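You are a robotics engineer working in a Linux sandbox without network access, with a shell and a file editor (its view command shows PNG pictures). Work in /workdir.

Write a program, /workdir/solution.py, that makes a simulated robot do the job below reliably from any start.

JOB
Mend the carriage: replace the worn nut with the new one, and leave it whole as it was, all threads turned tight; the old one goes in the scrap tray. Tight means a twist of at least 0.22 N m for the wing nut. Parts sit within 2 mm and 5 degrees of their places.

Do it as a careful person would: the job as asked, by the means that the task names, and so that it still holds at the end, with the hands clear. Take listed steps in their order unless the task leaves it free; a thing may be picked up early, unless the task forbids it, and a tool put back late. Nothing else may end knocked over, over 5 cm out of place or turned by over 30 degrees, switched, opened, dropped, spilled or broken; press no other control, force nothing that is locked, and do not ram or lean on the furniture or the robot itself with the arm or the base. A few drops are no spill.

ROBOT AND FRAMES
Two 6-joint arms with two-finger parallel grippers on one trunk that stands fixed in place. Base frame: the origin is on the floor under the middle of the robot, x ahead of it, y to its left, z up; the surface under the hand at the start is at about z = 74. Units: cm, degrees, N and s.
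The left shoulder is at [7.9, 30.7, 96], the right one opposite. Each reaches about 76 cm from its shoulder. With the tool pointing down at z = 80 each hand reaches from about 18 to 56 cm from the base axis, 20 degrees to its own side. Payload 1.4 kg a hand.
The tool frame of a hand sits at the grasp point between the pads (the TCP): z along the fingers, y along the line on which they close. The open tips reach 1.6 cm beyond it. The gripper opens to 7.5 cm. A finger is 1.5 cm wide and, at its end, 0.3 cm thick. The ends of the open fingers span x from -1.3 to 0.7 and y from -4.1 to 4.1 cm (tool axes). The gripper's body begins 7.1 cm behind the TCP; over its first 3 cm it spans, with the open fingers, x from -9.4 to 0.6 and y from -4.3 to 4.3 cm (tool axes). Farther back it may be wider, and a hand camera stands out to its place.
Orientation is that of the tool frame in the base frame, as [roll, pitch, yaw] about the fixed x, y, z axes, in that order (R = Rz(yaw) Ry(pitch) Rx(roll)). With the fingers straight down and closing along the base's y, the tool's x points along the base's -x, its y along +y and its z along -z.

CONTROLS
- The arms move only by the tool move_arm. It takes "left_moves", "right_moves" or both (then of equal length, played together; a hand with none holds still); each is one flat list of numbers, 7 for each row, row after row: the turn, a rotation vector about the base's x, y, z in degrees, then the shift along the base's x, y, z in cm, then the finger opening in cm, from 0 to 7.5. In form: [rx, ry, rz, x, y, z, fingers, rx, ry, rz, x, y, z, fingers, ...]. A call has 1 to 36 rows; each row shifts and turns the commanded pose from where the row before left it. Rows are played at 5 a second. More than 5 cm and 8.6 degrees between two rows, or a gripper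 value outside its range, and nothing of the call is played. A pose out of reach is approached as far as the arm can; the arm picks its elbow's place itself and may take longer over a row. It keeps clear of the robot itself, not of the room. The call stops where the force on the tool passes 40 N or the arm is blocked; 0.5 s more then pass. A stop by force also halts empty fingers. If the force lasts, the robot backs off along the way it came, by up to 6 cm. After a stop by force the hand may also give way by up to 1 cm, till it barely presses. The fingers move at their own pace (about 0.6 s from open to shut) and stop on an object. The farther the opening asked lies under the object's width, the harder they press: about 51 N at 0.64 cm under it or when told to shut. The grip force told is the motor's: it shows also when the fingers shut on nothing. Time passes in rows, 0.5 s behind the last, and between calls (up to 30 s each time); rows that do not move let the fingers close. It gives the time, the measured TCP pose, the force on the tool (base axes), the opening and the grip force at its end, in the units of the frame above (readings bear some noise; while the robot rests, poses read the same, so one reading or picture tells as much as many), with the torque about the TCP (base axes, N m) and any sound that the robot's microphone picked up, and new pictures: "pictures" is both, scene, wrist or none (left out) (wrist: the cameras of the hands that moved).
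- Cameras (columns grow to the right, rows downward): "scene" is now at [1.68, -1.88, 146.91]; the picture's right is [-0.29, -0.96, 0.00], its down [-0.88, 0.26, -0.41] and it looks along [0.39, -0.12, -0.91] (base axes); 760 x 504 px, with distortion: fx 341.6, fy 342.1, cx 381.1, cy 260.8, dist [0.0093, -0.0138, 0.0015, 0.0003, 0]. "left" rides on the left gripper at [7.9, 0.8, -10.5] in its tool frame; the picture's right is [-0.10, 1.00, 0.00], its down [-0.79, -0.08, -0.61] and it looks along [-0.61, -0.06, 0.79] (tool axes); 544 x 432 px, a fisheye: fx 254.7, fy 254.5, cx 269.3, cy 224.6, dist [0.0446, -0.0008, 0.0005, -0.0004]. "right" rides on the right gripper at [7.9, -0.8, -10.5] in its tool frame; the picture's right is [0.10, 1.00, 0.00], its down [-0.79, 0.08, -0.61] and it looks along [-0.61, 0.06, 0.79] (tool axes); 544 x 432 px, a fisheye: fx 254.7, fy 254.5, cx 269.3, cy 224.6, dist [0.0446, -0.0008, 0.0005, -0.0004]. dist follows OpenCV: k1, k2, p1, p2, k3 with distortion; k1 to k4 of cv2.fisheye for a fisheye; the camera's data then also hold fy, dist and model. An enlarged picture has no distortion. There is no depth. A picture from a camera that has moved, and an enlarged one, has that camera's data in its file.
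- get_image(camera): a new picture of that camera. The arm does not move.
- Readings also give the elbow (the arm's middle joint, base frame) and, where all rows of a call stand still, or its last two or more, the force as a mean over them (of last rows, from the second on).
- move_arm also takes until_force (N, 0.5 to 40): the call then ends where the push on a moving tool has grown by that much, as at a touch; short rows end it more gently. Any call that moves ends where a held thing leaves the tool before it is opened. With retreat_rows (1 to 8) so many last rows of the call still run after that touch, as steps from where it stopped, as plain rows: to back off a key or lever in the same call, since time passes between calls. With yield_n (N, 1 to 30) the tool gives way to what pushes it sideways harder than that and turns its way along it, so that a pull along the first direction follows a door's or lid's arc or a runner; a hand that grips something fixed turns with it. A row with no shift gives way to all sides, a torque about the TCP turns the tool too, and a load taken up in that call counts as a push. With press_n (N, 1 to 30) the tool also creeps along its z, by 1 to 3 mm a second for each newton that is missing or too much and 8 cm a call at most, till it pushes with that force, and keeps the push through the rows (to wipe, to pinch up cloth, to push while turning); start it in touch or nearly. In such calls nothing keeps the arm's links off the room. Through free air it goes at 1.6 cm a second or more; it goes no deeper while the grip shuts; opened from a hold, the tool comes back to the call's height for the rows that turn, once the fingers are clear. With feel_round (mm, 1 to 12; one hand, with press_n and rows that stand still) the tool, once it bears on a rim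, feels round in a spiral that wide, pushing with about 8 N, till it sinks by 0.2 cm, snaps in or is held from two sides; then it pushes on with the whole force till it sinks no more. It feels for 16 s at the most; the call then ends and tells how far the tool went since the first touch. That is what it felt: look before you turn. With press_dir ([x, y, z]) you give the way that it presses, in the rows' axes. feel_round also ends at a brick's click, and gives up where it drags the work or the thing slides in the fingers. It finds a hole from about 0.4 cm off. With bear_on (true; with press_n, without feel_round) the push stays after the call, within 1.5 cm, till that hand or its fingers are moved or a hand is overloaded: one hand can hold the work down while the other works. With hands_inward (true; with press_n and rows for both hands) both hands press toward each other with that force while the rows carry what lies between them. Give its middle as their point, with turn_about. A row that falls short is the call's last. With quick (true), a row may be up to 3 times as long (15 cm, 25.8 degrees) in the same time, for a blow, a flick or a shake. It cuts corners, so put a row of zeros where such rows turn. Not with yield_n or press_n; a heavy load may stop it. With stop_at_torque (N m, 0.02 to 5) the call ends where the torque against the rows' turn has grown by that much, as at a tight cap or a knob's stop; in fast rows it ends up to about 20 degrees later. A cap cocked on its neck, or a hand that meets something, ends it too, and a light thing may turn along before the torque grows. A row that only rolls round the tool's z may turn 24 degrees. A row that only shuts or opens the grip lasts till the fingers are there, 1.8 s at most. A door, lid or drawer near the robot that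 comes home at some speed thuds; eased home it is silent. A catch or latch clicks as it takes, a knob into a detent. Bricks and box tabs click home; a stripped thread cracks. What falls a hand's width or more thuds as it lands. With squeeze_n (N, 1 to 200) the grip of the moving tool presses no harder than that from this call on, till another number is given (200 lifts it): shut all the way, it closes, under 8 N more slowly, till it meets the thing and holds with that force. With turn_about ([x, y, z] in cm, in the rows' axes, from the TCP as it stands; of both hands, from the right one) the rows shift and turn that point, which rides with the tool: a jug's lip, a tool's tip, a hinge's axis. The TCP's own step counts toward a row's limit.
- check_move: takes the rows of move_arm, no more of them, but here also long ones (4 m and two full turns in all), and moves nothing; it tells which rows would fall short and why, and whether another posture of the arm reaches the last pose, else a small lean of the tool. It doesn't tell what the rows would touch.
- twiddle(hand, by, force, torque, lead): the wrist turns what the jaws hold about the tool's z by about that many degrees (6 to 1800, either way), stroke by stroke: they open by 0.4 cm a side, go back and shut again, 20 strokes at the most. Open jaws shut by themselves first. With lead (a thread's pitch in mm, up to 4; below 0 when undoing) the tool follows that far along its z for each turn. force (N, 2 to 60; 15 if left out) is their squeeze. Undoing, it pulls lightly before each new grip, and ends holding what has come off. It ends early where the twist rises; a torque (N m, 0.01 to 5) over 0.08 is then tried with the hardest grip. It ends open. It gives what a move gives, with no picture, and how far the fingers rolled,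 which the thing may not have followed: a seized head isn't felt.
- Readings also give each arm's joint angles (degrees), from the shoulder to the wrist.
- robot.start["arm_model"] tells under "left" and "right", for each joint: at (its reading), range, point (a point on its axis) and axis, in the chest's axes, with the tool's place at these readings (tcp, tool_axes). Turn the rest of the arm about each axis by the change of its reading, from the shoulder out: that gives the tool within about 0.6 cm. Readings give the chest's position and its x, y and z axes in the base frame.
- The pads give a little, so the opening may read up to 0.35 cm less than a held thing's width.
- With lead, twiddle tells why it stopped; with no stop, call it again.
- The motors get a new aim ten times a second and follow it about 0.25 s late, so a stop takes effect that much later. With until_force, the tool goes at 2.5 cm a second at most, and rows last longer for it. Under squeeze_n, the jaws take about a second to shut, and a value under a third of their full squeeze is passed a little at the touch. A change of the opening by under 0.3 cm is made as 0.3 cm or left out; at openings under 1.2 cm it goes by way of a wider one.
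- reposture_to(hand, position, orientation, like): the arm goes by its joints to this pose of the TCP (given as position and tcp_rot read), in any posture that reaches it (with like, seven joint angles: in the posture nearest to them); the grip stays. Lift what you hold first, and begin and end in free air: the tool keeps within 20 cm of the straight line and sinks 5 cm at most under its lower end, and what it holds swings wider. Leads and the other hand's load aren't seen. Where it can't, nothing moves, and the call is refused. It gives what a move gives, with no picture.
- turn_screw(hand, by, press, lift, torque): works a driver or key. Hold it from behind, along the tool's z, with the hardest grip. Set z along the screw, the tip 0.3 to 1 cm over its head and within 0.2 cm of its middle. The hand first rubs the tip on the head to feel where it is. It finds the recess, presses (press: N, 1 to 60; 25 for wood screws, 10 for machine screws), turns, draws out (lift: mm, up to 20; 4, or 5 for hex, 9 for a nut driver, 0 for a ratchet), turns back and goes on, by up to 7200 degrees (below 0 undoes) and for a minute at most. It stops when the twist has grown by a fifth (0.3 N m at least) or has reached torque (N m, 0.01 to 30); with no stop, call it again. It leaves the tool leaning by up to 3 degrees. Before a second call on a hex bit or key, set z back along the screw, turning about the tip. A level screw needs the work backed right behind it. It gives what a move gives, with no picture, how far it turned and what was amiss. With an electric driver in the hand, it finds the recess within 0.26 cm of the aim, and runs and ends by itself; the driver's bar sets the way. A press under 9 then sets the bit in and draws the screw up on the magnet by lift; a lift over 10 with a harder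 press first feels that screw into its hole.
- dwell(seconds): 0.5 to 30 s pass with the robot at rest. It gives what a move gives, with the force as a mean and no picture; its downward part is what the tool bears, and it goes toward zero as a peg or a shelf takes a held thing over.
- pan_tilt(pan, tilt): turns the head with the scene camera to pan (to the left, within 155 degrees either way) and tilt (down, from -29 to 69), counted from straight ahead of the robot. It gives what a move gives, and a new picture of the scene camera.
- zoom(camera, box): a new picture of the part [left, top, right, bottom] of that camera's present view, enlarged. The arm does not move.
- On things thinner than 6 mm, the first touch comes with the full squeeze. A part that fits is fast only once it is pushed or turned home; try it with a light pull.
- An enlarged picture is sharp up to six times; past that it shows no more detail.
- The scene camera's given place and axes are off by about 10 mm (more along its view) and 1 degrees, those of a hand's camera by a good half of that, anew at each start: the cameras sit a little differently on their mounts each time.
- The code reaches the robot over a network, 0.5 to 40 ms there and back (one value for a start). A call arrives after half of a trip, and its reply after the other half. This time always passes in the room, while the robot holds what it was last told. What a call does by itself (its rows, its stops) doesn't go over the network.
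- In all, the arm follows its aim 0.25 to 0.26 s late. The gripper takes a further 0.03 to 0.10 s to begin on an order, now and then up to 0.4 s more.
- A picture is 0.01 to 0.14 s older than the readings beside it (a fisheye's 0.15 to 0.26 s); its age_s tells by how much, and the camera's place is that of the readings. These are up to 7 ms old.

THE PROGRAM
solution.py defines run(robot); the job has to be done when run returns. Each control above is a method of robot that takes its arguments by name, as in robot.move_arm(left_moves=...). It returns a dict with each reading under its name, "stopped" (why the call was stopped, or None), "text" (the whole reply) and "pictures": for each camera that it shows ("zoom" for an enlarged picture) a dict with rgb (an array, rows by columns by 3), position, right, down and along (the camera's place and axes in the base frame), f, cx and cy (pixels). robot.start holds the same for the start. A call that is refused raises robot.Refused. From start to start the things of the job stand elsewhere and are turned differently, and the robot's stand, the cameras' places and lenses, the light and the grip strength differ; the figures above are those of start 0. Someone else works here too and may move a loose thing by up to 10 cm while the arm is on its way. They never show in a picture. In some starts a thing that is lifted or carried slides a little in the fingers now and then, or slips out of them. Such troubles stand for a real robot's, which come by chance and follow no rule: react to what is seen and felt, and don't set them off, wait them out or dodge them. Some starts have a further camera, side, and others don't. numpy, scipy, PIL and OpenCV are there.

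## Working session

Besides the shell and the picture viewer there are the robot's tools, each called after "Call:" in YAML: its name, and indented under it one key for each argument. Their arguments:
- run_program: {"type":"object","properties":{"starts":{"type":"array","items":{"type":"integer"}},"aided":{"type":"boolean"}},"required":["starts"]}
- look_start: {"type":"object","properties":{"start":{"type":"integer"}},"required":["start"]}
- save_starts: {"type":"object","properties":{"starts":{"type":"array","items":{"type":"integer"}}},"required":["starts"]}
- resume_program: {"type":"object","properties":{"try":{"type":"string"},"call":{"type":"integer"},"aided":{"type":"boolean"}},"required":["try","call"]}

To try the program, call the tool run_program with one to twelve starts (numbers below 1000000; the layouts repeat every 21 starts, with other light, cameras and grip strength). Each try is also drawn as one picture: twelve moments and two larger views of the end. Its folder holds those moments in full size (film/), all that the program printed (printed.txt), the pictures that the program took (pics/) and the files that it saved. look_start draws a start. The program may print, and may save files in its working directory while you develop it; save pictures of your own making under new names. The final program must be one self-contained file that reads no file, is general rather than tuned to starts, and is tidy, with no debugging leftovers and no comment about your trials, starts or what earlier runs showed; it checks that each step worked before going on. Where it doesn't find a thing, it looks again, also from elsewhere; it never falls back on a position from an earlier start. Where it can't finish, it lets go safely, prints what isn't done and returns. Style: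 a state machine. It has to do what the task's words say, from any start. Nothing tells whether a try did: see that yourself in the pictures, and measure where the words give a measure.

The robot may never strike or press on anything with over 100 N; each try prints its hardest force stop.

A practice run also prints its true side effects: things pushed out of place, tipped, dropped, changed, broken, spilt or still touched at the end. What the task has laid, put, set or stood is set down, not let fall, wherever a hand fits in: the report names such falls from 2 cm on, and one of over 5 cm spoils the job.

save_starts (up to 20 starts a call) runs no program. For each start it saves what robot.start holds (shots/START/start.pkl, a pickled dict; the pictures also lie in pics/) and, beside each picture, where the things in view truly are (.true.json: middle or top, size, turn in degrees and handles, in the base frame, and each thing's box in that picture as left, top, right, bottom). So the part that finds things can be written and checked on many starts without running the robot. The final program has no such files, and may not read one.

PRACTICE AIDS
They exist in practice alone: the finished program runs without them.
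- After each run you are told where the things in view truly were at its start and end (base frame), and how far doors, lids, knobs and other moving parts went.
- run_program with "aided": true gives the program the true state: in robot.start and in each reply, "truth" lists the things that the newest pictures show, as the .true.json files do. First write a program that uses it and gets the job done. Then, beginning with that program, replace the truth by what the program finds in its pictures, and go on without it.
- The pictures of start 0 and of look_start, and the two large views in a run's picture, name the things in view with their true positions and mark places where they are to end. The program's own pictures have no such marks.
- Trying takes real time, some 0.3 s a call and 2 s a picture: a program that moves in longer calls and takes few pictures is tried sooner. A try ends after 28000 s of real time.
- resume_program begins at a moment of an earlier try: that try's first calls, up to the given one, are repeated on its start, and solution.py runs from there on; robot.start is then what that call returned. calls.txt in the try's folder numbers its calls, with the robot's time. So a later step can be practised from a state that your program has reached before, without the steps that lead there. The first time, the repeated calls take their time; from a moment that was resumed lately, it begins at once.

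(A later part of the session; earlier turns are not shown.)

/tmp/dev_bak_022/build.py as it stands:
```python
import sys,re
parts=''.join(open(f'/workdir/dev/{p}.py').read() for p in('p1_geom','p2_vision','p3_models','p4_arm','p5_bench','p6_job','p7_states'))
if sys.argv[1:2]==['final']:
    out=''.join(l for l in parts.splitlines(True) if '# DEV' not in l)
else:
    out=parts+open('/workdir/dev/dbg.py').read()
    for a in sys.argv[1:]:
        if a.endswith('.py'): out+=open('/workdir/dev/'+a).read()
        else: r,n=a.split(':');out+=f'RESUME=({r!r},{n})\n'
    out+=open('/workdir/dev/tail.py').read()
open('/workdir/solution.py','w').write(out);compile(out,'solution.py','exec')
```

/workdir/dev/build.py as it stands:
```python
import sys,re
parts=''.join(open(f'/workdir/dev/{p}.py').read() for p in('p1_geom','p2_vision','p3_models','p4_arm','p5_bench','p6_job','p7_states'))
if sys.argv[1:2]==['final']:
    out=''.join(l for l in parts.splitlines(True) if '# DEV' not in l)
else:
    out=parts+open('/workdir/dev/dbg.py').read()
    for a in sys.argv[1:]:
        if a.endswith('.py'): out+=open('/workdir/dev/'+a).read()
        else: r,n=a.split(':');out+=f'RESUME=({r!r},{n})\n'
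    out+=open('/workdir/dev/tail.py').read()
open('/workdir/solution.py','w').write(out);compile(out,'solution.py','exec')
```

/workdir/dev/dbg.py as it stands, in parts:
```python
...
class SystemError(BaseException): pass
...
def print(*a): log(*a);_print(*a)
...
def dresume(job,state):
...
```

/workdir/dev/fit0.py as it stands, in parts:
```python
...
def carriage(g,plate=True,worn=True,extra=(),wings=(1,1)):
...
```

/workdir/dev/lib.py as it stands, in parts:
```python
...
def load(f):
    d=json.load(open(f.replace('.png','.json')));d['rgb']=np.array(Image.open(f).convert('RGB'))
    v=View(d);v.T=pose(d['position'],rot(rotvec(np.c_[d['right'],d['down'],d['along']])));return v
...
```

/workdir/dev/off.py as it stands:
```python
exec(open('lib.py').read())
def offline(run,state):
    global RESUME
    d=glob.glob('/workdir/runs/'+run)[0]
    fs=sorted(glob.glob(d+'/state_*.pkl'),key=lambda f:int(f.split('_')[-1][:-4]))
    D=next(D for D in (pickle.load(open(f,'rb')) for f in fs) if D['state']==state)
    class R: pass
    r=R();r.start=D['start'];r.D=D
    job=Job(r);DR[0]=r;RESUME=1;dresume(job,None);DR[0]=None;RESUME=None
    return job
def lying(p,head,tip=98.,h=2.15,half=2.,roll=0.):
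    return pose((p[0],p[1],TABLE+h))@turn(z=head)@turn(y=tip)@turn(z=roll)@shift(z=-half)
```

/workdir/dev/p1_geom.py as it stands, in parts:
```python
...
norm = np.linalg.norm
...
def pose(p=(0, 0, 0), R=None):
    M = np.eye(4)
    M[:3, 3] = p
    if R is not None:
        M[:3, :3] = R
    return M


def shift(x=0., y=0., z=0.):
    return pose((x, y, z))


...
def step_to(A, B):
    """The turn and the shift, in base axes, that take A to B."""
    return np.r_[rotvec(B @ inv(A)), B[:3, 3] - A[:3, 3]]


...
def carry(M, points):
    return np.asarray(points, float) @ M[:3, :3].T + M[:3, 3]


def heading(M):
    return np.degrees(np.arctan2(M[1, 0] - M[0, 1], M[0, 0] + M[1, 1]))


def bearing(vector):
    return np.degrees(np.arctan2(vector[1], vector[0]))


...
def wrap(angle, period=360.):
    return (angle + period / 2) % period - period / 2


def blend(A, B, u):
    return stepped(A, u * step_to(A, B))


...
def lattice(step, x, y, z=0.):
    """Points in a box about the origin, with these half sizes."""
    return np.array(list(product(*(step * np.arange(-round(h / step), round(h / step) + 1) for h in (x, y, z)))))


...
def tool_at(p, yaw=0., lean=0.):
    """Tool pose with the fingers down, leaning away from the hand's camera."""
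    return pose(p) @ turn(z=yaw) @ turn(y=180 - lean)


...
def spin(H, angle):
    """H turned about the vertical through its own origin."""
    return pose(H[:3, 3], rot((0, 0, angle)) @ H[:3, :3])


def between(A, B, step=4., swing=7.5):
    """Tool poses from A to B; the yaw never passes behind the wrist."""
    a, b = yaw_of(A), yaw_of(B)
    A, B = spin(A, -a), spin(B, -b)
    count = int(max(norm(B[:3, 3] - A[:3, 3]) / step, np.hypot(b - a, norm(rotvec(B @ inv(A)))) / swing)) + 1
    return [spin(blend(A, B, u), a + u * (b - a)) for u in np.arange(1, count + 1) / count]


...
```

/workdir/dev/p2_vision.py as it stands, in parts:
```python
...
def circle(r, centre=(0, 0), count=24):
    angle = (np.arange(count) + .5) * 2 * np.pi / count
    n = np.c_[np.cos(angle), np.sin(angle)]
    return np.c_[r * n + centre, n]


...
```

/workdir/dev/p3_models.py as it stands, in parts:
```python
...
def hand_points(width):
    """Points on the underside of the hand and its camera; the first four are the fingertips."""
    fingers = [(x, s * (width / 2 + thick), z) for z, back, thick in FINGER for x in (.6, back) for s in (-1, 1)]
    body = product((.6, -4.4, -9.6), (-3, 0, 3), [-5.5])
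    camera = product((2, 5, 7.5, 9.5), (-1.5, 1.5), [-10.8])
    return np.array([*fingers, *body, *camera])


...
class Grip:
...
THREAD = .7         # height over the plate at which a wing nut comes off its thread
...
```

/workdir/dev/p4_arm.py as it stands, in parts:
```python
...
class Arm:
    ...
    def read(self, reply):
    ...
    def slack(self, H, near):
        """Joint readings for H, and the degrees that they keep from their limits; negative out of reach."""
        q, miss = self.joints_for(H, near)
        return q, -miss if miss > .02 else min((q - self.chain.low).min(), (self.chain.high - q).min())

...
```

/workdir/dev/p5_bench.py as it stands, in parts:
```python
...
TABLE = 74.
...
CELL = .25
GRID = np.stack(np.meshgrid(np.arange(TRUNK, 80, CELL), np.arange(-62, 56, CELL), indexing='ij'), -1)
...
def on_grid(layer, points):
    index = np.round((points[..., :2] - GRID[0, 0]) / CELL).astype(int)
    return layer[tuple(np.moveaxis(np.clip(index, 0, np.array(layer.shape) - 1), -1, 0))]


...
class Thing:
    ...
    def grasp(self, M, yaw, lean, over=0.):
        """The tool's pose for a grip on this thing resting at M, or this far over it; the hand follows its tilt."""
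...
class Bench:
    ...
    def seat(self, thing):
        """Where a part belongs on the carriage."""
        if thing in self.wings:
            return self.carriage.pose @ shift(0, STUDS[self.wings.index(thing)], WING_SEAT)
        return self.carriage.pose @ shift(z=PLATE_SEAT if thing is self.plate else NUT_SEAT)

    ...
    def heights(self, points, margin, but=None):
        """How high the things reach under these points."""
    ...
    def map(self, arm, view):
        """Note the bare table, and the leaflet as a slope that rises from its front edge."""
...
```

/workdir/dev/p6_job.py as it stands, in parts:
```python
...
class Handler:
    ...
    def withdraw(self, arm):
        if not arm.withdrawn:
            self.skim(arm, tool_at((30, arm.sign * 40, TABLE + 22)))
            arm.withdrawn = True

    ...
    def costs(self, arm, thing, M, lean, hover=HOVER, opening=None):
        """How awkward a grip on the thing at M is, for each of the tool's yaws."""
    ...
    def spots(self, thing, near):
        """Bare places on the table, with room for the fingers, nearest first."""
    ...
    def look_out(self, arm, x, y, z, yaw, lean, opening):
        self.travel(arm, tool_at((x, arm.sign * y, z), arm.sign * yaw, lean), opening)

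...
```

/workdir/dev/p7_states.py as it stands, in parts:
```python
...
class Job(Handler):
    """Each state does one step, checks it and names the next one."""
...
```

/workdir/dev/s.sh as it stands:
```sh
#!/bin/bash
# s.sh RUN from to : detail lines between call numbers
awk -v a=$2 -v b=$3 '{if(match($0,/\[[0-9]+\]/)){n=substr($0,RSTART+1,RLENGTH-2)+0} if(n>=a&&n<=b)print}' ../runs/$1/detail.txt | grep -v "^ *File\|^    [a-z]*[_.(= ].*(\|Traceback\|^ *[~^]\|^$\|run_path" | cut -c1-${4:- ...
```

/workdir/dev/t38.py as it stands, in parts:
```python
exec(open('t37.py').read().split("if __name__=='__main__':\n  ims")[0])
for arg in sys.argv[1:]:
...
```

```bash
cd /workdir/dev; ./s.sh 069_start443 400 425 200 | cut -c1-200; cat > t43.py <<'E'
exec(open('off.py').read())
job=offline('069_start443','seat_new_nut');b=job.bench;C=b.carriage.pose
arm=job.arms[0];w=b.new
print(C[:3,3],arm.chain.points[0],arm.chain.low,arm.chain.high, w.pose[:3,3])
sh=arm.chain.points[0,:2]
for gz in (1.8,3.0):
  w.grip=Grip(5.2,3.6,(0,0,gz))
  for lean in (36,42,48,51,54,57,60):
    out=[]
    for r in (58,60,62,64,66,68,70):
        p=sh+r*np.array([np.cos(-.267),np.sin(-.267)]);M=shift(*p,TABLE)
        H=w.grasp(M,-15,lean);q=arm.chain.home
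        for u in np.linspace(0,1,6): q,s=arm.slack(blend(tool_at((45,20,80),-15,20),H,u),q)
        s2=arm.slack(shift(z=3.5)@H,q)[1]
        X=carry(H,hand_points(5.2))
        out.append(f'{r}: {s:.1f}/{s2:.1f} e{q[2]:.0f}')
    print(gz,lean,'room %.1f'%(X[4:,2].min()-TABLE),' | '.join(out))
E
python3 t43.py; sed -n 120,180p p1_geom.py
```

```text
  [404] r worn nut 58 0.97 [  2.69 -36.36   0.51] h-36.8 t0.4  []
STATE seat_new_nut call 404 t 623.0 cpu 22
PLAN new nut (6.58, 'left', 24, 15, '[50.26 -4.8  77.2 ] h-178.5 t0.0')
  [410] new nut: nothing
  [411] new nut: nothing
seat_new_nut: the new nut is not where it was
  TB look < pick < fetch < put_on_seat < seat_new_nut < run
  at call 411
  [416] l carriage 32 0.16 off [ 0.34  0.09 -3.84  0.93  0.67  0.03]
  [417] l carriage 252 0.99 off [ 1.58  2.14 -0.24 -1.65  1.25 -1.73]
  [418] l carriage 81 0.31 off [ 1.05  1.84  0.79 -2.76  2.79 -1.09]
  [419] l keeper plate 136 1.00 [-11.9    4.91   0.19] h-0.1 t0.4  []
  [422] l carriage 303 0.98 off [ 0.06  0.29 -0.09 -0.11  0.09 -0.29]
  [424] l new nut 109 0.98 [22.84 16.38  0.19] h-91.1 t0.2  []
STATE seat_new_nut call 424 t 646.4 cpu 25
PLAN new nut None
seat_new_nut: the new nut cannot be reached
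  TB park < fetch < put_on_seat < seat_new_nut < run
  at call 424
STATE seat_new_nut call 425 t 651.5 cpu 29
PLAN new nut None
seat_new_nut: the new nut cannot be reached
  TB park < fetch < put_on_seat < seat_new_nut < run
  at call 425
STATE seat_new_nut call 426 t 655.9 cpu 32
PLAN new nut None
seat_new_nut: the new nut cannot be reached
  TB park < fetch < put_on_seat < seat_new_nut < run
  at call 426
STATE seat_new_nut call 427 t 660.5 cpu 36
PLAN new nut None
seat_new_nut: the new nut cannot be reached
  TB park < fetch < put_on_seat < seat_new_nut < run
  at call 427
STATE seat_new_nut call 428 t 665.2 cpu 40
PLAN new nut None
seat_new_nut: the new nut cannot be reached
  TB park < fetch < put_on_seat < seat_new_nut < run
  at call 428
STATE seat_new_nut call 429 t 669.8 cpu 44
PLAN new nut None
seat_new_nut: the new nut cannot be reached
  TB park < fetch < put_on_seat < seat_new_nut < run
  at call 429
STATE seat_new_nut call 430 t 674.4 cpu 48
PLAN new nut None
seat_new_nut: the new nut cannot be reached
  TB park < fetch < put_on_seat < seat_new_nut < run
  at call 430
STATE seat_new_nut call 431 t 679.0 cpu 52
PLAN new nut None
seat_new_nut: the new nut cannot be reached
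  TB park < fetch < put_on_seat < seat_new_nut < run
  at call 431
STATE seat_new_nut call 432 t 683.8 cpu 56
PLAN new nut None
seat_new_nut: the new nut cannot be reached
  TB park < fetch < put_on_seat < seat_new_nut < run
  at call 432
STATE seat_new_nut call 433 t 688.6 cpu 60
PLAN new nut None
seat_new_nut: the new nut cannot be reached
  TB park < fetch < put_on_seat < seat_new_nut < run
  at call 433
STATE seat_new_nut call 434 t 693.1 cpu 64
PLAN new nut None
seat_new_nut: the new nut cannot be reached
  TB park < fetch < put_on_seat < seat_new_nut < run
  at call 434
STOPPED
[50.26 -4.8  74.  ] [ 5.99 29.99 91.9 ] [-148.    -88.     27.73  -88.      2.   -118.  ] [173. 118. 175.  88. 178. 118.] [64.46 16.65 74.  ]
1.8 36 room 3.8 58: 59.2/57.6 e87 | 60: 51.6/49.9 e79 | 62: 43.0/41.2 e71 | 64: 33.1/31.1 e61 | 66: 20.8/18.1 e49 | 68: 1.3/-0.2 e29 | 70: -1.3/-1.5 e28
1.8 42 room 3.6 58: 67.8/66.7 e96 | 60: 60.9/59.7 e89 | 62: 53.4/52.2 e81 | 64: 45.1/43.8 e73 | 66: 35.6/34.1 e63 | 68: 24.0/22.1 e52 | 70: 7.2/4.0 e35
1.8 48 room 3.4 58: 66.6/72.5 e103 | 60: 68.8/68.1 e97 | 62: 61.9/61.2 e90 | 64: 54.5/53.8 e82 | 66: 46.3/45.5 e74 | 68: 37.0/36.1 e65 | 70: 25.7/24.6 e53
1.8 51 room 2.7 58: 60.6/66.5 e106 | 60: 63.9/69.4 e100 | 62: 65.6/65.2 e93 | 64: 58.5/58.0 e86 | 66: 50.7/50.3 e78 | 68: 42.1/41.5 e70 | 70: 32.0/31.4 e60
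1.8 54 room 1.9 58: 54.5/60.4 e109 | 60: 57.8/63.4 e103 | 62: 61.2/66.6 e97 | 64: 62.1/61.9 e90 | 66: 54.7/54.5 e82 | 68: 46.5/46.3 e74 | 70: 37.2/37.0 e65
1.8 57 room 1.1 58: 48.4/54.3 e112 | 60: 51.7/57.3 e106 | 62: 55.2/60.5 e100 | 64: 58.8/63.8 e93 | 66: 58.1/58.3 e86 | 68: 50.3/50.5 e78 | 70: 41.6/41.8 e69
1.8 60 room 0.3 58: 42.3/48.2 e114 | 60: 45.7/51.2 e108 | 62: 49.2/54.4 e102 | 64: 52.8/57.7 e96 | 66: 56.6/61.3 e89 | 68: 53.7/54.2 e81 | 70: 45.4/45.9 e73
3.0 36 room 5.0 58: 58.8/56.8 e87 | 60: 51.1/49.0 e79 | 62: 42.5/40.3 e70 | 64: 32.6/30.0 e60 | 66: 20.1/16.7 e48 | 68: 0.0/-0.3 e28 | 70: -1.3/-1.6 e28
3.0 42 room 4.8 58: 67.6/66.0 e95 | 60: 60.6/59.1 e88 | 62: 53.1/51.5 e81 | 64: 44.8/43.0 e72 | 66: 35.2/33.2 e63 | 68: 23.5/21.0 e51 | 70: 6.5/1.9 e34
3.0 48 room 4.6 58: 68.6/73.2 e103 | 60: 68.7/67.6 e96 | 62: 61.8/60.7 e90 | 64: 54.4/53.2 e82 | 66: 46.2/45.0 e74 | 68: 36.8/35.5 e65 | 70: 25.5/23.9 e53
3.0 51 room 3.9 58: 62.5/68.6 e106 | 60: 65.7/71.4 e100 | 62: 65.6/64.8 e93 | 64: 58.4/57.6 e86 | 66: 50.7/49.8 e78 | 68: 42.0/41.1 e70 | 70: 31.9/30.8 e60
3.0 54 room 3.1 58: 56.5/62.6 e109 | 60: 59.6/65.4 e103 | 62: 63.0/68.5 e97 | 64: 62.1/61.6 e90 | 66: 54.7/54.2 e82 | 68: 46.6/46.0 e74 | 70: 37.3/36.6 e65
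3.0 57 room 2.3 58: 50.4/56.5 e112 | 60: 53.6/59.4 e106 | 62: 56.9/62.4 e100 | 64: 60.5/65.2 e93 | 66: 58.3/58.1 e86 | 68: 50.5/50.3 e78 | 70: 41.8/41.5 e70
3.0 60 room 1.5 58: 44.2/50.4 e114 | 60: 47.5/53.3 e109 | 62: 50.9/56.3 e103 | 64: 54.4/59.6 e96 | 66: 58.1/61.5 e89 | 68: 54.0/54.1 e82 | 70: 45.8/45.8 e73
    return shift(M[0, 3], M[1, 3], z) @ turn(z=heading(M))


def spin(H, angle):
    """H turned about the vertical through its own origin."""
    return pose(H[:3, 3], rot((0, 0, angle)) @ H[:3, :3])


def between(A, B, step=4., swing=7.5):
    """Tool poses from A to B; the yaw never passes behind the wrist."""
    a, b = yaw_of(A), yaw_of(B)
    A, B = spin(A, -a), spin(B, -b)
    count = int(max(norm(B[:3, 3] - A[:3, 3]) / step, np.hypot(b - a, norm(rotvec(B @ inv(A)))) / swing)) + 1
    return [spin(blend(A, B, u), a + u * (b - a)) for u in np.arange(1, count + 1) / count]


class Chain:
    """Kinematics of one arm."""
    MOVING = [0, 1, 3, 4, 5, 6]
    LEAST_BEND = 14.    # of the elbow; a straighter arm shakes and misreads forces

    def __init__(self, model, chest):
        self.points = np.array(model['point'])[self.MOVING] + chest
        axes = np.array(model['axis'])[self.MOVING]
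        self.axes = axes / norm(axes, axis=1)[:, None]
        self.home = np.array(model['at'])[self.MOVING]
        self.low, self.high = np.array(model['range'])[self.MOVING].T
        upper, lower = np.diff(self.points[1:4], axis=0)
        self.low[2] = self.home[2] - np.degrees(np.arccos(upper @ lower / norm(upper) / norm(lower))) + self.LEAST_BEND
        self.tool = pose(np.array(model['tcp']) + chest, rot(rotvec(np.array(model['tool_axes']).T)))

    def forward(self, q):
        """Tool pose, and its Jacobian (turn, then shift, per degree) in the base frame."""
        R, t = np.eye(3), np.zeros(3)
        axes, points = np.empty((6, 3)), np.empty((6, 3))
        for j in range(6):
            axes[j], points[j] = R @ self.axes[j], R @ self.points[j] + t
            Q = rot(self.axes[j] * (q[j] - self.home[j]))
            t = t + R @ (self.points[j] - Q @ self.points[j])
            R = R @ Q
        H = pose(t, R) @ self.tool
        return H, np.r_[axes.T, np.radians(np.cross(axes, H[:3, 3] - points)).T]

    def inverse(self, H, q, offset=0.):
        """Joint readings near q that give H, and how far they miss it."""
        scale = np.array([.35, .35, .35, 1, 1, 1])
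        q = np.array(q, float)
        for _ in range(30):
            now, J = self.forward(q + offset)
            miss = scale * np.r_[rotvec(H @ inv(now)), H[:3, 3] - now[:3, 3]]
            if norm(miss) < 2e-3:
                break
            J = J * scale[:, None]
            for _ in range(2):
                step = np.linalg.solve(J.T @ J + 2e-4 * np.eye(6), J.T @ miss)
                J = J * ~(((q <= self.low) & (step < 0)) | ((q >= self.high) & (step > 0)))
            moved = np.clip(q + step * 20 / max(20, np.abs(step).max()), self.low, self.high)
            if np.abs(moved - q).max() < 5e-3:
                break
            q = moved
        return q, norm(miss)
```

View /workdir/runs/069_start443/film.png

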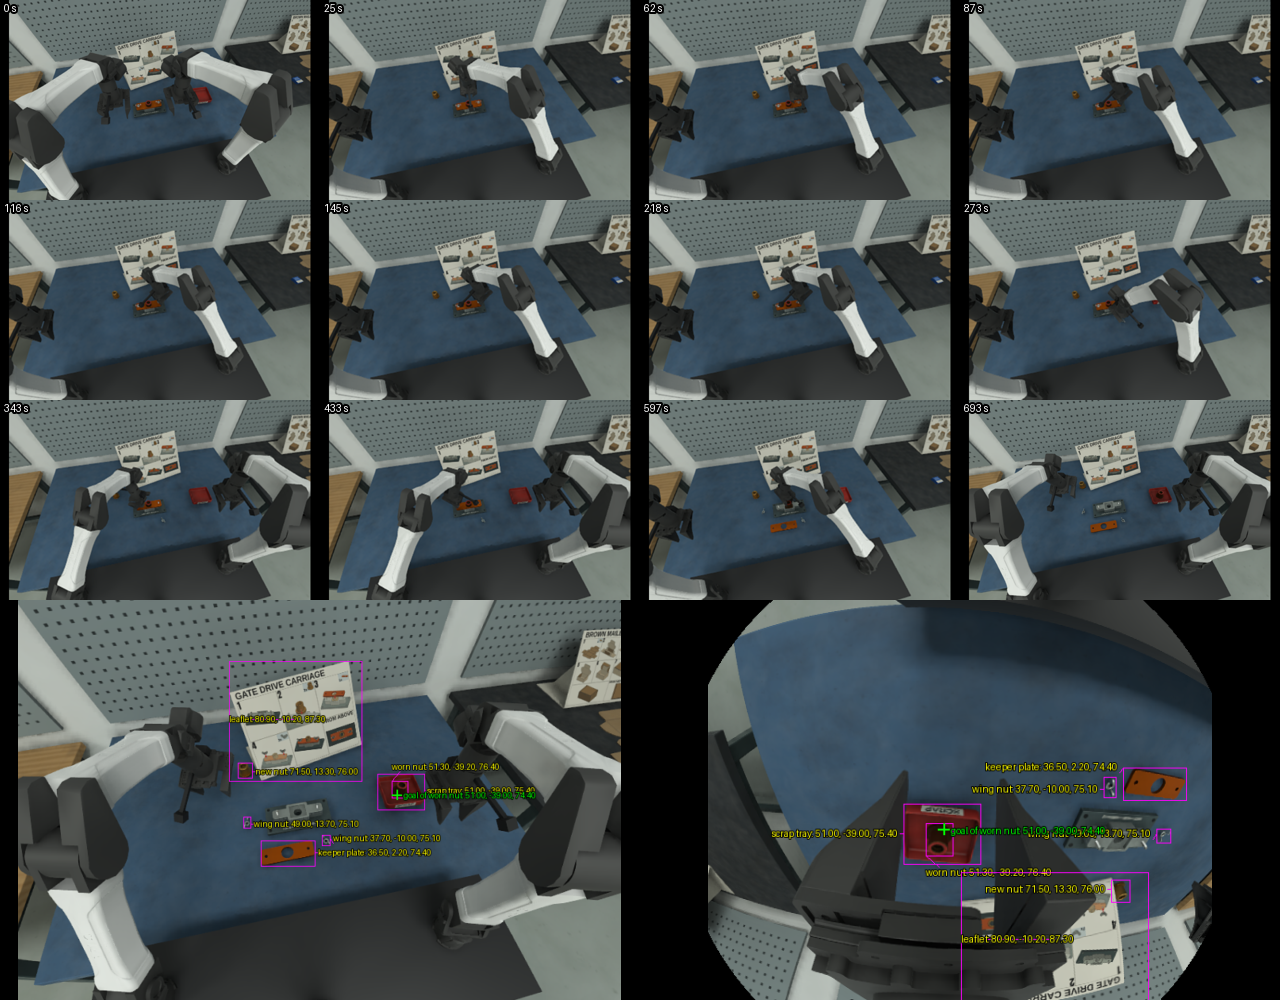

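```bash
cd /workdir/dev; cat > t44.py <<'E'
exec(open('lib.py').read())
D=pickle.load(open('/workdir/runs/069_start443/state_424.pkl','rb'))
class R: pass
r=R();r.start=D['start'];r.D=D
job=Job(r);DR[0]=r;RESUME=1;dresume(job,None);DR[0]=None;RESUME=None
b=job.bench;w=b.new;arm=job.arms[0];print(w.pose[:3,3],'leaflet at nut',on_grid(b.leaflet,w.pose[:3,3]))
for lean in (36,42,48):
    print(lean,job.costs(arm,w,w.pose,lean).round(1)[12:24])
    H=w.grasp(w.pose,-15,lean);X=carry(H,hand_points(5.2));print((X[:,2]-b.heights(X,.8,w)).round(1))
for s in job.spots(w,np.array([40.,0])): print(s[:2,3],[round(job.costs(arm,w,s,l).min(),1) for l in (42,48,48-6.75)])
im=np.dstack([b.free*120,b.white*120,np.clip(b.leaflet*9+60*(b.leaflet>0),0,255)]).astype(np.uint8)
i,j=np.round((w.pose[:2,3]-GRID[0,0])/CELL).astype(int);cv2.circle(im,(int(j),int(i)),9,(255,255,255))
cv2.imwrite('/workdir/pics/m.png',cv2.resize(im[::-1,::-1],None,fx=3,fy=3,interpolation=0))
E
python3 t44.py
```

```text
[72.68 12.14 74.  ] leaflet at nut 0.0
36 [100. 100. 100. 100. 100. 100. 100. 100. 100. 100. 100. 100.]
[ -2.3   1.8  -5.8   2.4   3.8   3.8  -9.3   5.8   3.2   5.9 -14.3  10.4   2.    6.7 -13.4  12.6   7.5   7.5   7.5   6.4  10.5  10.5 -12.5  13.5  13.5  11.   11.    9.2   9.2   7.8   7.8
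   6.6   6.6]
42 [100. 100. 100. 100. 100. 100. 100. 100. 100. 100. 100. 100.]
[ -2.3   1.8  -5.7   2.5   3.6   3.6  -7.8   5.9   5.6   5.6 -11.3  10.7   2.3   6.3  -9.6  13.    7.1   7.1   7.1  10.4  10.4  10.4  -7.3  13.9  13.9  10.1  10.1   8.1   8.1   6.4   6.4
   5.1   5.1]
48 [100. 100. 100. 100. 100. 100. 100. 100. 100. 100. 100. 100.]
[-2.3  1.8 -5.6  2.5  3.4  3.4 -4.3  6.   5.2  5.2 -8.3 10.9  3.2  5.9 -6.6 13.3  6.6  6.6  6.6 10.3 10.3 10.3  1.1 14.1 14.1  9.1  9.1  6.8  6.8  5.   5.   3.5  3.5]
[29.  0.] [np.float64(4.1), np.float64(4.8), np.float64(4.0)]
[29.  -4.5] [np.float64(4.0), np.float64(4.6), np.float64(3.9)]
[29.   4.5] [np.float64(4.4), np.float64(4.9), np.float64(4.3)]
[29. -9.] [np.float64(3.8), np.float64(4.4), np.float64(3.8)]
[29.  9.] [np.float64(4.5), np.float64(5.0), np.float64(4.4)]
[39.5 15. ] [np.float64(4.2), np.float64(4.8), np.float64(4.1)]
[35. 15.] [np.float64(4.4), np.float64(4.9), np.float64(4.3)]
[ 30.5 -13.5] [np.float64(3.8), np.float64(4.3), np.float64(3.7)]
[30.5 13.5] [np.float64(4.5), np.float64(5.0), np.float64(4.4)]
[42.5 18. ] [np.float64(4.1), np.float64(4.7), np.float64(4.0)]
```

View /workdir/pics/m.png

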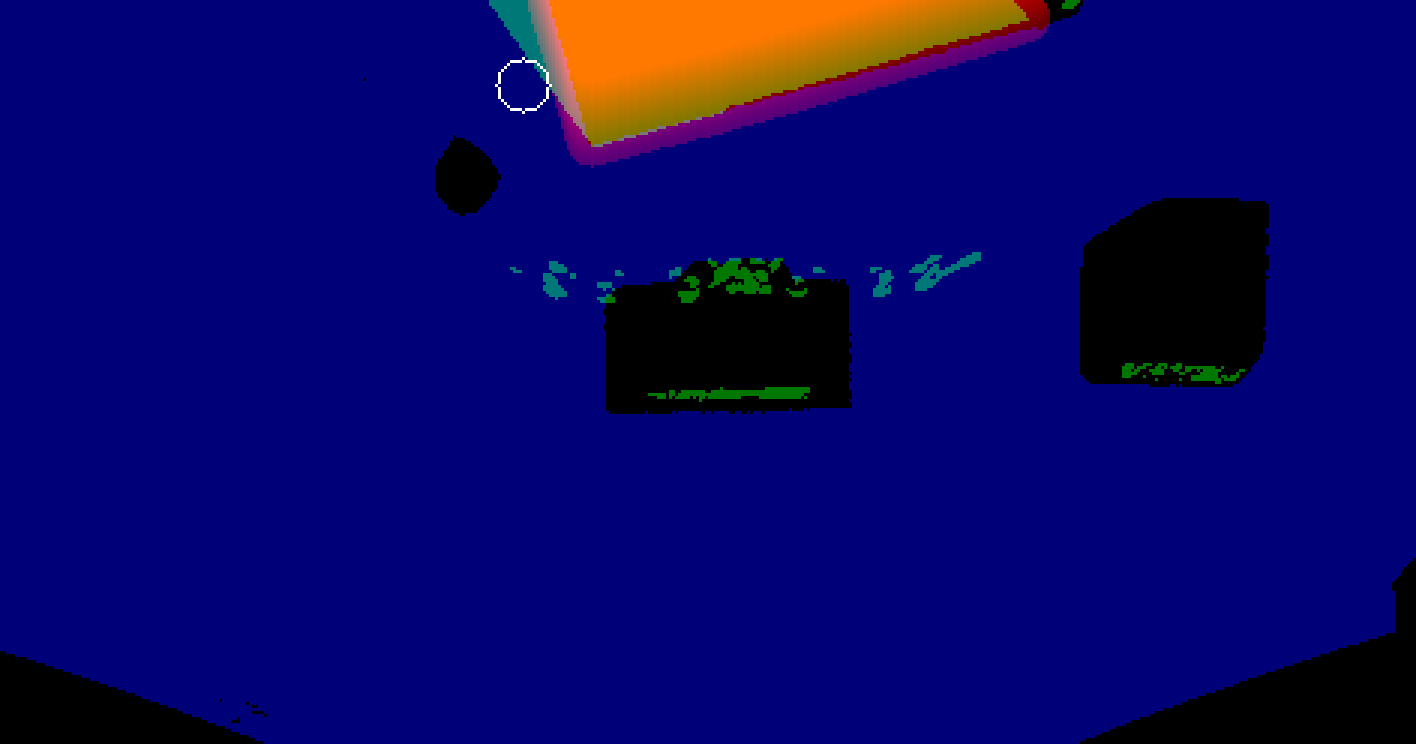

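```bash
cd /workdir/dev; cp bak/067/solution.py ../solution.py; sed -n '/^def dstate/,/^def dsetback/p' dbg.py | head -60; cat lib.py | head -30; nproc; ls ../runs | wc -l; ls ../runs/*/state_*.pkl | wc -l
```

```text
def dstate(job,state):
    r=DR[0];log('STATE',state,'call',r.n+getattr(r,'base',0),'t',r.t,'cpu',round(time.process_time()))
    b=job.bench
    D=dict(state=state,arms=[{k:v for k,v in a.__dict__.items() if k not in('robot','chain','lens','load','reply')} for a in job.arms],things=[(t.rest,t.lost) for t in b.things],
        job={k:v for k,v in job.__dict__.items() if k not in('arms','bench','misses')},maps=(b.free,b.white,b.leaflet),bare=cshape(b),start=r.start)
    pickle.dump(D,open(f'state_{r.n+getattr(r,"base",0)}.pkl','wb'))
def dresume(job,state):
    if not RESUME: return job,state
    D=DR[0].D
    for a,d in zip(job.arms,D['arms']): a.__dict__.update(d)
    b=job.bench;job.__dict__.update(D['job'])
    for t,(rest,lost) in zip(b.things,D['things']): t.rest,t.lost=rest,lost
    b.free,b.white,b.leaflet=D['maps']
    setshape(b,D['bare'])
    return job,D['state']
def dextra(job): pass
def dmatch(m,*a): m.debug=a;return m
import json,os,glob
for _f in ('p1_geom','p2_vision','p3_models','p4_arm','p5_bench','p6_job','p7_states','dbg'):
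    exec(open(os.path.dirname(os.path.abspath(__file__))+'/'+_f+'.py').read())
def load(f):
    d=json.load(open(f.replace('.png','.json')));d['rgb']=np.array(Image.open(f).convert('RGB'))
    v=View(d);v.T=pose(d['position'],rot(rotvec(np.c_[d['right'],d['down'],d['along']])));return v
def plane(v,M,A,u,w,eu,ew,k=100,grid=.5):
    us=np.arange(eu[0],eu[1],1/k);ws=np.arange(ew[1],ew[0],-1/k)
    X=np.array(A)+us[None,:,None]*np.array(u)+ws[:,None,None]*np.array(w)
    im=np.clip(v.colours(v.project(carry(M,X))),0,255).astype(np.uint8)
    if grid:
        for i,x in enumerate(us):
            if abs(wrap(x,grid))<.5/k: im[::4,i]=(0,255,0) if abs(x)>1e-3 else (255,255,0)
        for i,x in enumerate(ws):
            if abs(wrap(x,grid))<.5/k: im[i,::4]=(0,255,0) if abs(x)>1e-3 else (255,255,0)
    return im
def overlay(m,k=1):
    v,P,good=m.debug;im=cv2.resize(v.rgb.astype(np.uint8),None,fx=k,fy=k,interpolation=cv2.INTER_CUBIC)
    for u,g in zip(v.project(carry(m.M,P)),good): cv2.circle(im,tuple(((u+.5)*k-.5).round().astype(int)),1,(0,255,0) if g else (255,0,255),-1)
    return im
def sheet(ims,cols,name='/workdir/pics/m.png'):
    h=max(i.shape[0] for i in ims);w=max(i.shape[1] for i in ims);W=np.zeros((h*((len(ims)+cols-1)//cols),w*cols,3),np.uint8)
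    for k,i in enumerate(ims): W[k//cols*h:k//cols*h+i.shape[0],k%cols*w:k%cols*w+i.shape[1]]=i
    Image.fromarray(W).save(name)
def getlog(run):
    d=glob.glob('/workdir/runs/'+run)[0]
    log=pickle.load(open(d+'/log.pkl','rb'))
    fs=sorted(f for f in glob.glob(d+'/pics/*.png') if not os.path.basename(f).startswith('000'));fs.sort(key=lambda f:int(os.path.basename(f).split('_')[0]))
    for k,p in log[0][2]['pictures'].items():
        f=f'{d}/pics/000_{k}.png'
2
290
1763
```

```bash
cd /workdir/dev; cat > t45.py <<'E'
exec(open('lib.py').read())
names=['carriage','tray','plate','worn','new','w0','w1']
lay={};n=0
for d in sorted(glob.glob('/workdir/runs/*')):
    fs=sorted(glob.glob(d+'/state_*.pkl'),key=lambda f:int(f.split('_')[-1][:-4]))
    if not fs: continue
    run=int(os.path.basename(d)[:3])
    if 61<=run<=66: continue
    n+=1;prev=None
    txt=open(d+'/detail.txt').read() if os.path.exists(d+'/detail.txt') else ''
    if not ('not where it was' in txt or 'has been moved' in txt): continue
    for f in fs:
        try: D=pickle.load(open(f,'rb'))
        except Exception as e: break
        if prev and prev['state']==D['state'] and len(D['things'])==7:
            for nm,(a,_),(c,_) in zip(names,prev['things'],D['things']):
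                if a is not None and c is not None and abs(a[2,3]-TABLE)<.1 and abs(c[2,3]-TABLE)<.1 and norm((a-c)[:2,3])>2:
                    print(os.path.basename(d),D['state'],nm,a[:2,3].round(1),c[:2,3].round(1),'d %.1f dir %.0f turn %.0f'%(norm((a-c)[:2,3]),bearing((c-a)[:2,3]),wrap(heading(c)-heading(a),180)))
        prev=D
print(n)
E
python3 t45.py
```

```text
021_start4 seat_new_nut new [34.5 24.5] [39.3 -3.9] d 28.8 dir -80 turn 26
030_start107 put_on_plate plate [38.1  1.6] [40.7 -4.9] d 7.0 dir -69 turn 11
030_start107 put_on_wing_nuts w0 [ 39.4 -10.6] [ 36.4 -11.2] d 3.1 dir -169 turn 57
030_start107 put_on_wing_nuts w1 [50.1 12. ] [44.8 11. ] d 5.4 dir -169 turn -0
030_start110 seat_new_nut new [50.7 33.8] [51.  28.3] d 5.5 dir -87 turn 0
030_start17 seat_new_nut new [52.5 32.1] [42.7 19.6] d 15.9 dir -128 turn -15
031_start122 seat_new_nut new [52.1 32.3] [48.7 27.1] d 6.1 dir -123 turn -5
032_start204 seat_new_nut new [40.8 22.1] [36. 19.] d 5.7 dir -148 turn -9
032_start204 seat_new_nut new [36. 19.] [33.1 15.6] d 4.5 dir -130 turn -20
032_start204 put_on_plate plate [35.2  2.9] [30.8 32.9] d 30.3 dir 98 turn 0
032_start204 put_on_plate w0 [42.5 -0.1] [43.5  5.7] d 5.8 dir 80 turn -6
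043_start212 put_on_plate plate [38.   0.1] [33.2 -1.8] d 5.2 dir -159 turn -0
043_start215 seat_new_nut new [50.6 33.6] [58.5 39.2] d 9.7 dir 35 turn -33
043_start215 seat_new_nut new [58.5 39.2] [ 36.7 -12.3] d 56.0 dir -113 turn -16
054_start330 put_on_wing_nuts w1 [50.  23.9] [60.  25.6] d 10.2 dir 9 turn 8
054_start334 put_on_plate plate [36.6 -1.3] [31.7 -9.1] d 9.2 dir -122 turn 0
058_start339 put_on_plate plate [36.6 -3. ] [28.4 -6.9] d 9.1 dir -155 turn -0
058_start346 put_on_wing_nuts w0 [48.6 -4.6] [43.4 -1.3] d 6.2 dir 147 turn -0
058_start353 put_on_plate plate [35.1  7.5] [34.6  1.1] d 6.4 dir -95 turn 0
069_start443 seat_new_nut new [64.5 16.7] [72.7 12.1] d 9.4 dir -29 turn -21
069_start445 seat_new_nut new [34.3 24.4] [39.8 27.3] d 6.2 dir 28 turn -17
069_start498 seat_new_nut new [40.8 22. ] [37.8 30.5] d 9.0 dir 109 turn -8
162
```

```bash
cd /workdir/dev; cat > t46.py <<'E'
import sys,os
os.environ['OMP_NUM_THREADS']='1';os.environ['OPENBLAS_NUM_THREADS']='1'
exec(open('lib.py').read())
if os.environ.get('PATCH'): exec(open(os.environ['PATCH']).read())
def load_state(f):
    global RESUME
    D=pickle.load(open(f,'rb'))
    class R: pass
    r=R();r.start=D['start'];r.D=D
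    job=Job(r);DR[0]=r;RESUME=1;dresume(job,None);DR[0]=None;RESUME=None
    return job
def states(state):
    out={}
    for d in sorted(glob.glob('/workdir/runs/*'),reverse=True):
        run,start=int(os.path.basename(d)[:3]),int(d.split('start')[1].split('_')[0])
        if start%21 in out or run<54 or (61<=run<=66 and state!='seat_new_nut') or 62<=run<=64: continue
        for f in sorted(glob.glob(d+'/state_*.pkl'),key=lambda f:int(f.split('_')[-1][:-4])):
            if pickle.load(open(f,'rb'))['state']==state: out[start%21]=f;break
    return dict(sorted(out.items()))
def can(job,thing):
    b=job.bench;wing=thing in b.wings
    plan=job.plan(thing,thing.shape.grips[0],shift(z=THREAD*wing)@b.seat(thing),wing)
    if plan and plan.lean<=36: return 'direct'
    for grip in thing.shape.grips:
        for spot in job.spots(thing,np.array([40.,0]))[:3]:
            if job.plan(thing,grip,spot,thing is not b.plate): return 'park'
    return 'NONE'
def samples(job,thing,count,rng):
    b=job.bench;M0=thing.pose;a,c=thing.shape.size[:2]
    core=cv2.erode((b.leaflet>0).astype(np.uint8),cv2.getStructuringElement(cv2.MORPH_ELLIPSE,(15,15)))
    leaf=b.leaflet
    while count:
        d,an=rng.uniform(5,10),rng.uniform(0,2*np.pi)
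        M=shift(d*np.cos(an),d*np.sin(an))@spin(M0,rng.uniform(-25,25))
        X=carry(M,lattice(.5,a+.5,c+.5));X=X if thing is b.plate else X[norm((X-M[:3,3])[:,:2],axis=1)<c+.6]
        b.leaflet=leaf*core;bad=(b.heights(X,0,thing)>TABLE+.1).any();b.leaflet=leaf
        if not bad: count-=1;yield M
if __name__=='__main__':
    which,count=sys.argv[1],int(sys.argv[2]);tot={};fails=[]
    for lay,f in states({'new':'seat_new_nut','plate':'put_on_plate','wing':'put_on_wing_nuts'}[which]).items():
        job=load_state(f);b=job.bench;rng=np.random.default_rng(lay);res={}
        for thing in {'new':[b.new],'plate':[b.plate],'wing':b.wings}[which]:
            M0=thing.pose
            if abs(M0[2,3]-TABLE)>.1: continue
            for M in list(samples(job,thing,count,rng)):
                thing.lay(M);r=can(job,thing);res[r]=res.get(r,0)+1;tot[r]=tot.get(r,0)+1
                if r=='NONE': fails.append((f,b.things.index(thing),M))
            thing.lay(M0)
        print(lay,M0[:2,3].round(1),res,[tuple(M[:2,3].round(1).tolist()) for g,_,M in fails if g==f],flush=True)
    print(tot);pickle.dump(fails,open(f'/tmp/fails_{which}.pkl','wb'))
E
(timeout 560 python3 t46.py new 24 > /tmp/mc_new.txt 2>&1 &) ; timeout 560 python3 t46.py wing 10 > /tmp/mc_wing.txt 2>&1; cat /tmp/mc_new.txt /tmp/mc_wing.txt
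```

```text
0 [61.5  2. ] {'direct': 13, 'NONE': 1, 'park': 10} [(70.6, 4.0)]
1 [48.3 33.2] {'direct': 24} []
2 [64.5 16.7] {'direct': 18, 'park': 6} []
3 [52.3 20.1] {'direct': 24} []
4 [34.3 24.4] {'direct': 24} []
5 [50.4 34. ] {'direct': 22, 'park': 2} []
6 [61.6 11.9] {'direct': 21, 'park': 3} []
7 [51.1 31.2] {'direct': 24} []
8 [42.5 29.4] {'direct': 24} []
9 [41.9 16.9] {'direct': 24} []
10 [34.3 28.7] {'direct': 24} []
11 [33.2 20.6] {'direct': 24} []
12 [28.9 19.6] {'direct': 22, 'park': 2} []
13 [58.7 33.7] {'direct': 24} []
0 [36.6  0.1] {'direct': 18, 'park': 2} []
1 [42.4 10.7] {'NONE': 2, 'direct': 16, 'park': 2} [(55.7, -24.8), (54.2, -17.5)]
2 [50.2 12. ] {'direct': 20} []
3 [44.2 13.4] {'park': 3, 'direct': 17} []
4 [48.4 28.4] {'direct': 19, 'park': 1} []
5 [47.  19.4] {'direct': 18, 'park': 2} []
6 [50.1 28.5] {'direct': 20} []
7 [38. 18.] {'direct': 19, 'park': 1} []
8 [48.6 19.3] {'direct': 19, 'park': 1} []
9 [50.1 31.3] {'direct': 20} []
10 [48.6 30. ] {'direct': 19, 'park': 1} []
11 [40.8 27.1] {'direct': 17, 'park': 3} []
12 [48.4 28.5] {'direct': 20} []
13 [48.7 17.8] {'direct': 19, 'park': 1} []
14 [36.5  9. ] {'direct': 20} []
15 [42.6 13.4] {'direct': 20} []
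16 [39.5 15. ] {'direct': 19, 'park': 1} []
17 [41.  18.1] {'direct': 20} []
18 [48.3 30. ] {'direct': 19, 'park': 1} []
19 [47. 15.] {'direct': 18, 'park': 2} []
{'direct': 377, 'park': 21, 'NONE': 2}
```

```bash
cd /workdir/dev; sleep 20; tail -9 /tmp/mc_new.txt; sed -i "s/        job=load_state(f);b=job.bench;rng/        if sys.argv[3:] and str(lay) not in sys.argv[3:]: continue\n        job=load_state(f);b=job.bench;rng/" t46.py; (timeout 540 python3 t46.py plate 12 > /tmp/mc_plate.txt 2>&1 &) ; timeout 540 python3 t46.py new 90 0 2 6 18 19 > /tmp/mc_new2.txt 2>&1; cat /tmp/mc_new2.txt /tmp/mc_plate.txt
```

```text
6 [61.6 11.9] {'direct': 21, 'park': 3} []
7 [51.1 31.2] {'direct': 24} []
8 [42.5 29.4] {'direct': 24} []
9 [41.9 16.9] {'direct': 24} []
10 [34.3 28.7] {'direct': 24} []
11 [33.2 20.6] {'direct': 24} []
12 [28.9 19.6] {'direct': 22, 'park': 2} []
13 [58.7 33.7] {'direct': 24} []
14 [45.9 25.7] {'direct': 24} []
0 [61.5  2. ] {'direct': 49, 'NONE': 12, 'park': 29} [(70.6, 4.0), (68.8, 8.4), (71.0, 0.1), (70.8, 0.9), (68.3, 9.0), (68.9, 0.9), (70.3, -2.4), (68.0, 6.1), (69.4, 2.4), (68.9, 6.6), (68.0, 6.4), (69.3, 2.6)]
2 [64.5 16.7] {'direct': 71, 'park': 18, 'NONE': 1} [(74.1, 14.4)]
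6 [61.6 11.9] {'direct': 76, 'park': 14} []
18 [59.9 13.8] {'direct': 86, 'park': 4} []
19 [60.1 19. ] {'direct': 82, 'park': 8} []
{'direct': 364, 'NONE': 13, 'park': 73}
0 [ 36.6 -12.1] {'direct': 11, 'park': 1} []
1 [36.5 -6. ] {'direct': 12} []
2 [39.7  0.1] {'direct': 12} []
3 [36.6 -3. ] {'direct': 12} []
4 [36.5 10.5] {'direct': 12} []
5 [36.6  3. ] {'direct': 11, 'park': 1} []
6 [38.2 17.9] {'direct': 12} []
7 [38.1  5.9] {'direct': 12} []
8 [38.1  2.9] {'direct': 12} []
9 [42.8  2.9] {'direct': 11, 'park': 1} []
10 [36.4 12. ] {'direct': 12} []
11 [41.1  8.8] {'direct': 12} []
12 [38.  16.4] {'direct': 12} []
13 [36.6  1.4] {'direct': 12} []
14 [29.1  3. ] {'park': 3, 'direct': 9} []
15 [35.2  4.5] {'direct': 12} []
16 [38.   2.9] {'direct': 12} []
17 [35.1  7.4] {'direct': 12} []
18 [36.6 11.9] {'direct': 12} []
19 [36.6 -1.5] {'direct': 12} []
{'direct': 234, 'park': 6}
```

```bash
cd /workdir/dev; cat > t47.py <<'E'
import sys
sys.argv=sys.argv[:1];__name__='x'
exec(open('t46.py').read())
fails=pickle.load(open('/tmp/fails_new.pkl','rb'))+[('/workdir/runs/069_start443/state_424.pkl',4,None)]
for f,i,M in fails:
    job=load_state(f);b=job.bench;w=b.things[i]
    if M is not None: w.lay(M)
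    p=w.pose[:3,3]
    ys,xs=np.nonzero(b.leaflet>0);dl=norm(GRID[ys,xs]-p[:2],axis=1).min()+1.75
    out=[]
    for g in (Grip(5.2,3.6,(0,0,1.8)),Grip(4.6,3.6,(0,0,2.9))):
        w.grip=g
        out.append(' '.join(f'{a.side[0]}{l}:{c:.1f}' for l in (36,42,48,54,60) for a in job.arms for c in [job.costs(a,w,w.pose,l).min()] if c<10))
    print(p[:2].round(1),'r',[round(norm(p[:2]-a.chain.points[0,:2]),1) for a in job.arms],'leaflet %.1f'%dl,'|',' || '.join(out),flush=True)
E
python3 t47.py
```

```text
[70.6  4. ] r [np.float64(69.6), np.float64(73.0)] leaflet 9.9 |  || r60:7.4
[68.8  8.4] r [np.float64(66.4), np.float64(73.6)] leaflet 14.1 | l54:6.0 || l54:5.6 l60:6.5 r60:8.5
[71.   0.1] r [np.float64(71.5), np.float64(71.6)] leaflet 8.2 | r54:8.5 || r54:8.1 r60:6.7
[70.8  0.9] r [np.float64(71.0), np.float64(71.8)] leaflet 8.6 |  || r60:6.7
[68.3  9. ] r [np.float64(65.8), np.float64(73.5)] leaflet 14.8 | l54:5.8 || l54:5.2 l60:6.5 r60:8.0
[68.9  0.9] r [np.float64(69.3), np.float64(70.1)] leaflet 10.4 | r54:5.8 || r54:5.2 r60:6.5
[70.3 -2.4] r [np.float64(71.9), np.float64(69.9)] leaflet 8.1 | r54:5.7 || r54:5.2 r60:6.5
[68.   6.1] r [np.float64(66.4), np.float64(71.7)] leaflet 13.3 | l54:6.1 r54:7.5 || l54:5.6 r54:7.0 l60:6.5 r60:6.6
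[69.4  2.4] r [np.float64(69.1), np.float64(71.1)] leaflet 10.4 | r54:6.4 || r54:5.9 r60:6.6
[68.9  6.6] r [np.float64(67.1), np.float64(72.7)] leaflet 12.8 | l54:8.1 || l54:9.1 l60:6.6 r60:7.0
[68.   6.4] r [np.float64(66.4), np.float64(71.9)] leaflet 13.4 | l54:6.1 || l54:5.6 l60:6.5 r60:6.7
[69.3  2.6] r [np.float64(68.9), np.float64(71.2)] leaflet 10.6 | r54:6.5 || r54:5.9 r60:6.6
[74.1 14.4] r [np.float64(69.9), np.float64(81.3)] leaflet 5.6 | l54:5.7 || l54:5.2 l60:6.4
[72.7 12.1] r [np.float64(69.0), np.float64(78.9)] leaflet 3.9 | l54:5.8 || l54:5.1 l60:6.4
```

```bash
cd /workdir/dev; python3 - <<'E'
import pickle,numpy as np
log=pickle.load(open('/workdir/runs/065_start309/log.pkl','rb'))
for i in (829,832,835,836,837,839):
    r=log[i][2];print(i,r['left_position'],r['left_tcp_rot'],r['left_joint angles'],r['left_elbow']);
print(log[837][2]['text'][:900])
print(log[0][2]['arm_model']['left']['range'])
E
```

```text
829 [32.63, 12.15, 78.79] [176.9, 48.6, -166.4] [50.0, 19.0, 0.0, 141.4, -3.6, 134.0, 55.6] [12.79, 21.9, 120.99]
832 [32.65, 12.1, 77.36] [177.1, 48.9, -166.5] [50.2, 22.4, 0.0, 142.2, -8.3, 134.2, 55.3] [13.68, 20.7, 120.41]
835 [33.31, 11.97, 76.96] [178.3, 52.1, -164.6] [50.7, 24.9, 0.0, 142.5, -13.0, 137.1, 55.6] [14.31, 19.79, 119.91]
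836 [32.72, 12.11, 76.14] [177.6, 50.2, -166.0] [50.6, 25.8, 0.0, 143.1, -13.3, 135.4, 55.5] [14.61, 19.6, 119.79]
837 [32.13, 12.65, 77.21] [175.8, 48.8, -167.2] [50.5, 22.1, 0.0, 143.1, -7.7, 134.7, 55.9] [13.6, 20.81, 120.49]
839 [32.12, 12.52, 77.28] [176.1, 48.8, -167.1] [50.6, 22.0, 0.0, 143.1, -7.7, 134.6, 55.9] [13.49, 20.8, 120.51]
time_s: 1193.5
left_position: [32.13, 12.65, 77.21]
left_tcp_rot: [175.8, 48.8, -167.2]
left_wrist_force: [0.6, -2.1, -2.1]
left_torque: [0.14, -0.01, -0.02]
left_grip_width: 2.57
left_gripper_force: 0.1
left_joint angles: [50.5, 22.1, 0.0, 143.1, -7.7, 134.7, 55.9]
left_elbow: [13.6, 20.81, 120.49]
left hand out of reach, approached as far as the arm can: row 5 (row 5: the arm would meet the robot's body; short by 0.5 cm and 0.0 degrees)
right_position: [32.37, -40.78, 95.7]
right_tcp_rot: [179.9, 1.9, 178.4]
right_wrist_force: [-0.6, -0.3, -0.1]
right_torque: [-0.01, -0.02, -0.01]
right_grip_width: 7.49
right_gripper_force: 0.0
right_joint angles: [-19.9, 10.5, 0.0, 98.1, 69.7, 89.3, -18.2]
right_elbow: [12.39, -32.3, 122.01]
left joints allow a turn about the tool's z of: [0.0, -60.0]
chest position: [-0.0, -0.01, 96.01]
chest axes: [[1.0, 0.0, 0.0], [0.0, 1.0, 0.0], [0.0, 0.0, 1.0]]
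[[-148.0, 173.0], [-88.0, 118.0], [0.0, 0.0], [2.0, 175.0], [-88.0, 88.0], [2.0, 178.0], [-118.0, 118.0]]
```

```bash
cd /workdir/dev; cat > x14.py <<'E'

def _survey(job):
    rng=np.random.default_rng(0);out=[]
    r=DR[0].robot if hasattr(DR[0],'robot') else DR[0].r
    for arm in job.arms:
        job.look_out(arm,38,20,90,0,20,5)
        n=0
        while n<170:
            x,y,z,yaw,lean=rng.uniform(26,44),arm.sign*rng.uniform(-10,36),rng.uniform(76,84),rng.uniform(-90,90),rng.uniform(24,62)
            H=tool_at((x,y,z),yaw,lean);q=arm.q
            path=between(arm.hand,H,12,25)
            for P in path: q,s=arm.slack(P,q)
            if s<3 or q[2]<112: continue
            n+=1;rows=[];at=arm.aim
            for P in path: rows+=[*map(float,step_to(at,P)),5.];at=P
            t=r.check_move(**{arm.side+'_moves':rows})['text']
            out.append((arm.side,x,y,z,yaw,lean,q,len(path),t))
        job.withdraw(arm)
    pickle.dump(out,open('survey.pkl','wb'))
    raise SystemError('stop')
Job.find_carriage=_survey
E
grep -n "class Rec" -A12 dbg.py | head -20; python3 build.py x14.py
```

```text
8:class Rec:
9-    def __init__(s,robot):
10-        s.r=robot;s.start=robot.start;s.Refused=robot.Refused;s.log=[];s.n=0;s.last=robot.start;s.truth={};s.npic=0;s.base=0
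11-        s.keep('start',{},robot.start)
12-    def keep(s,name,kw,r):
13-        c=dict(r);c['pictures']={k:{a:b for a,b in p.items() if a!='rgb'} for k,p in (r.get('pictures') or {}).items()}
14-        s.log.append((name,kw,c));s.t=r.get('time_s',getattr(s,'__dict__').get('t',0))
15-        if r.get('truth'): s.truth=r['truth']
16-        for l in r['text'].split('\n'):
17-            if name=='move_arm' and not l.startswith(('left','right','chest','head','time','truth')): log('   #',s.n,l[:200])
18-    def __getattr__(s,name):
19-        def call(**kw):
20-            r=getattr(s.r,name)(**kw);s.n+=1;s.keep(name,kw,r);return r
```

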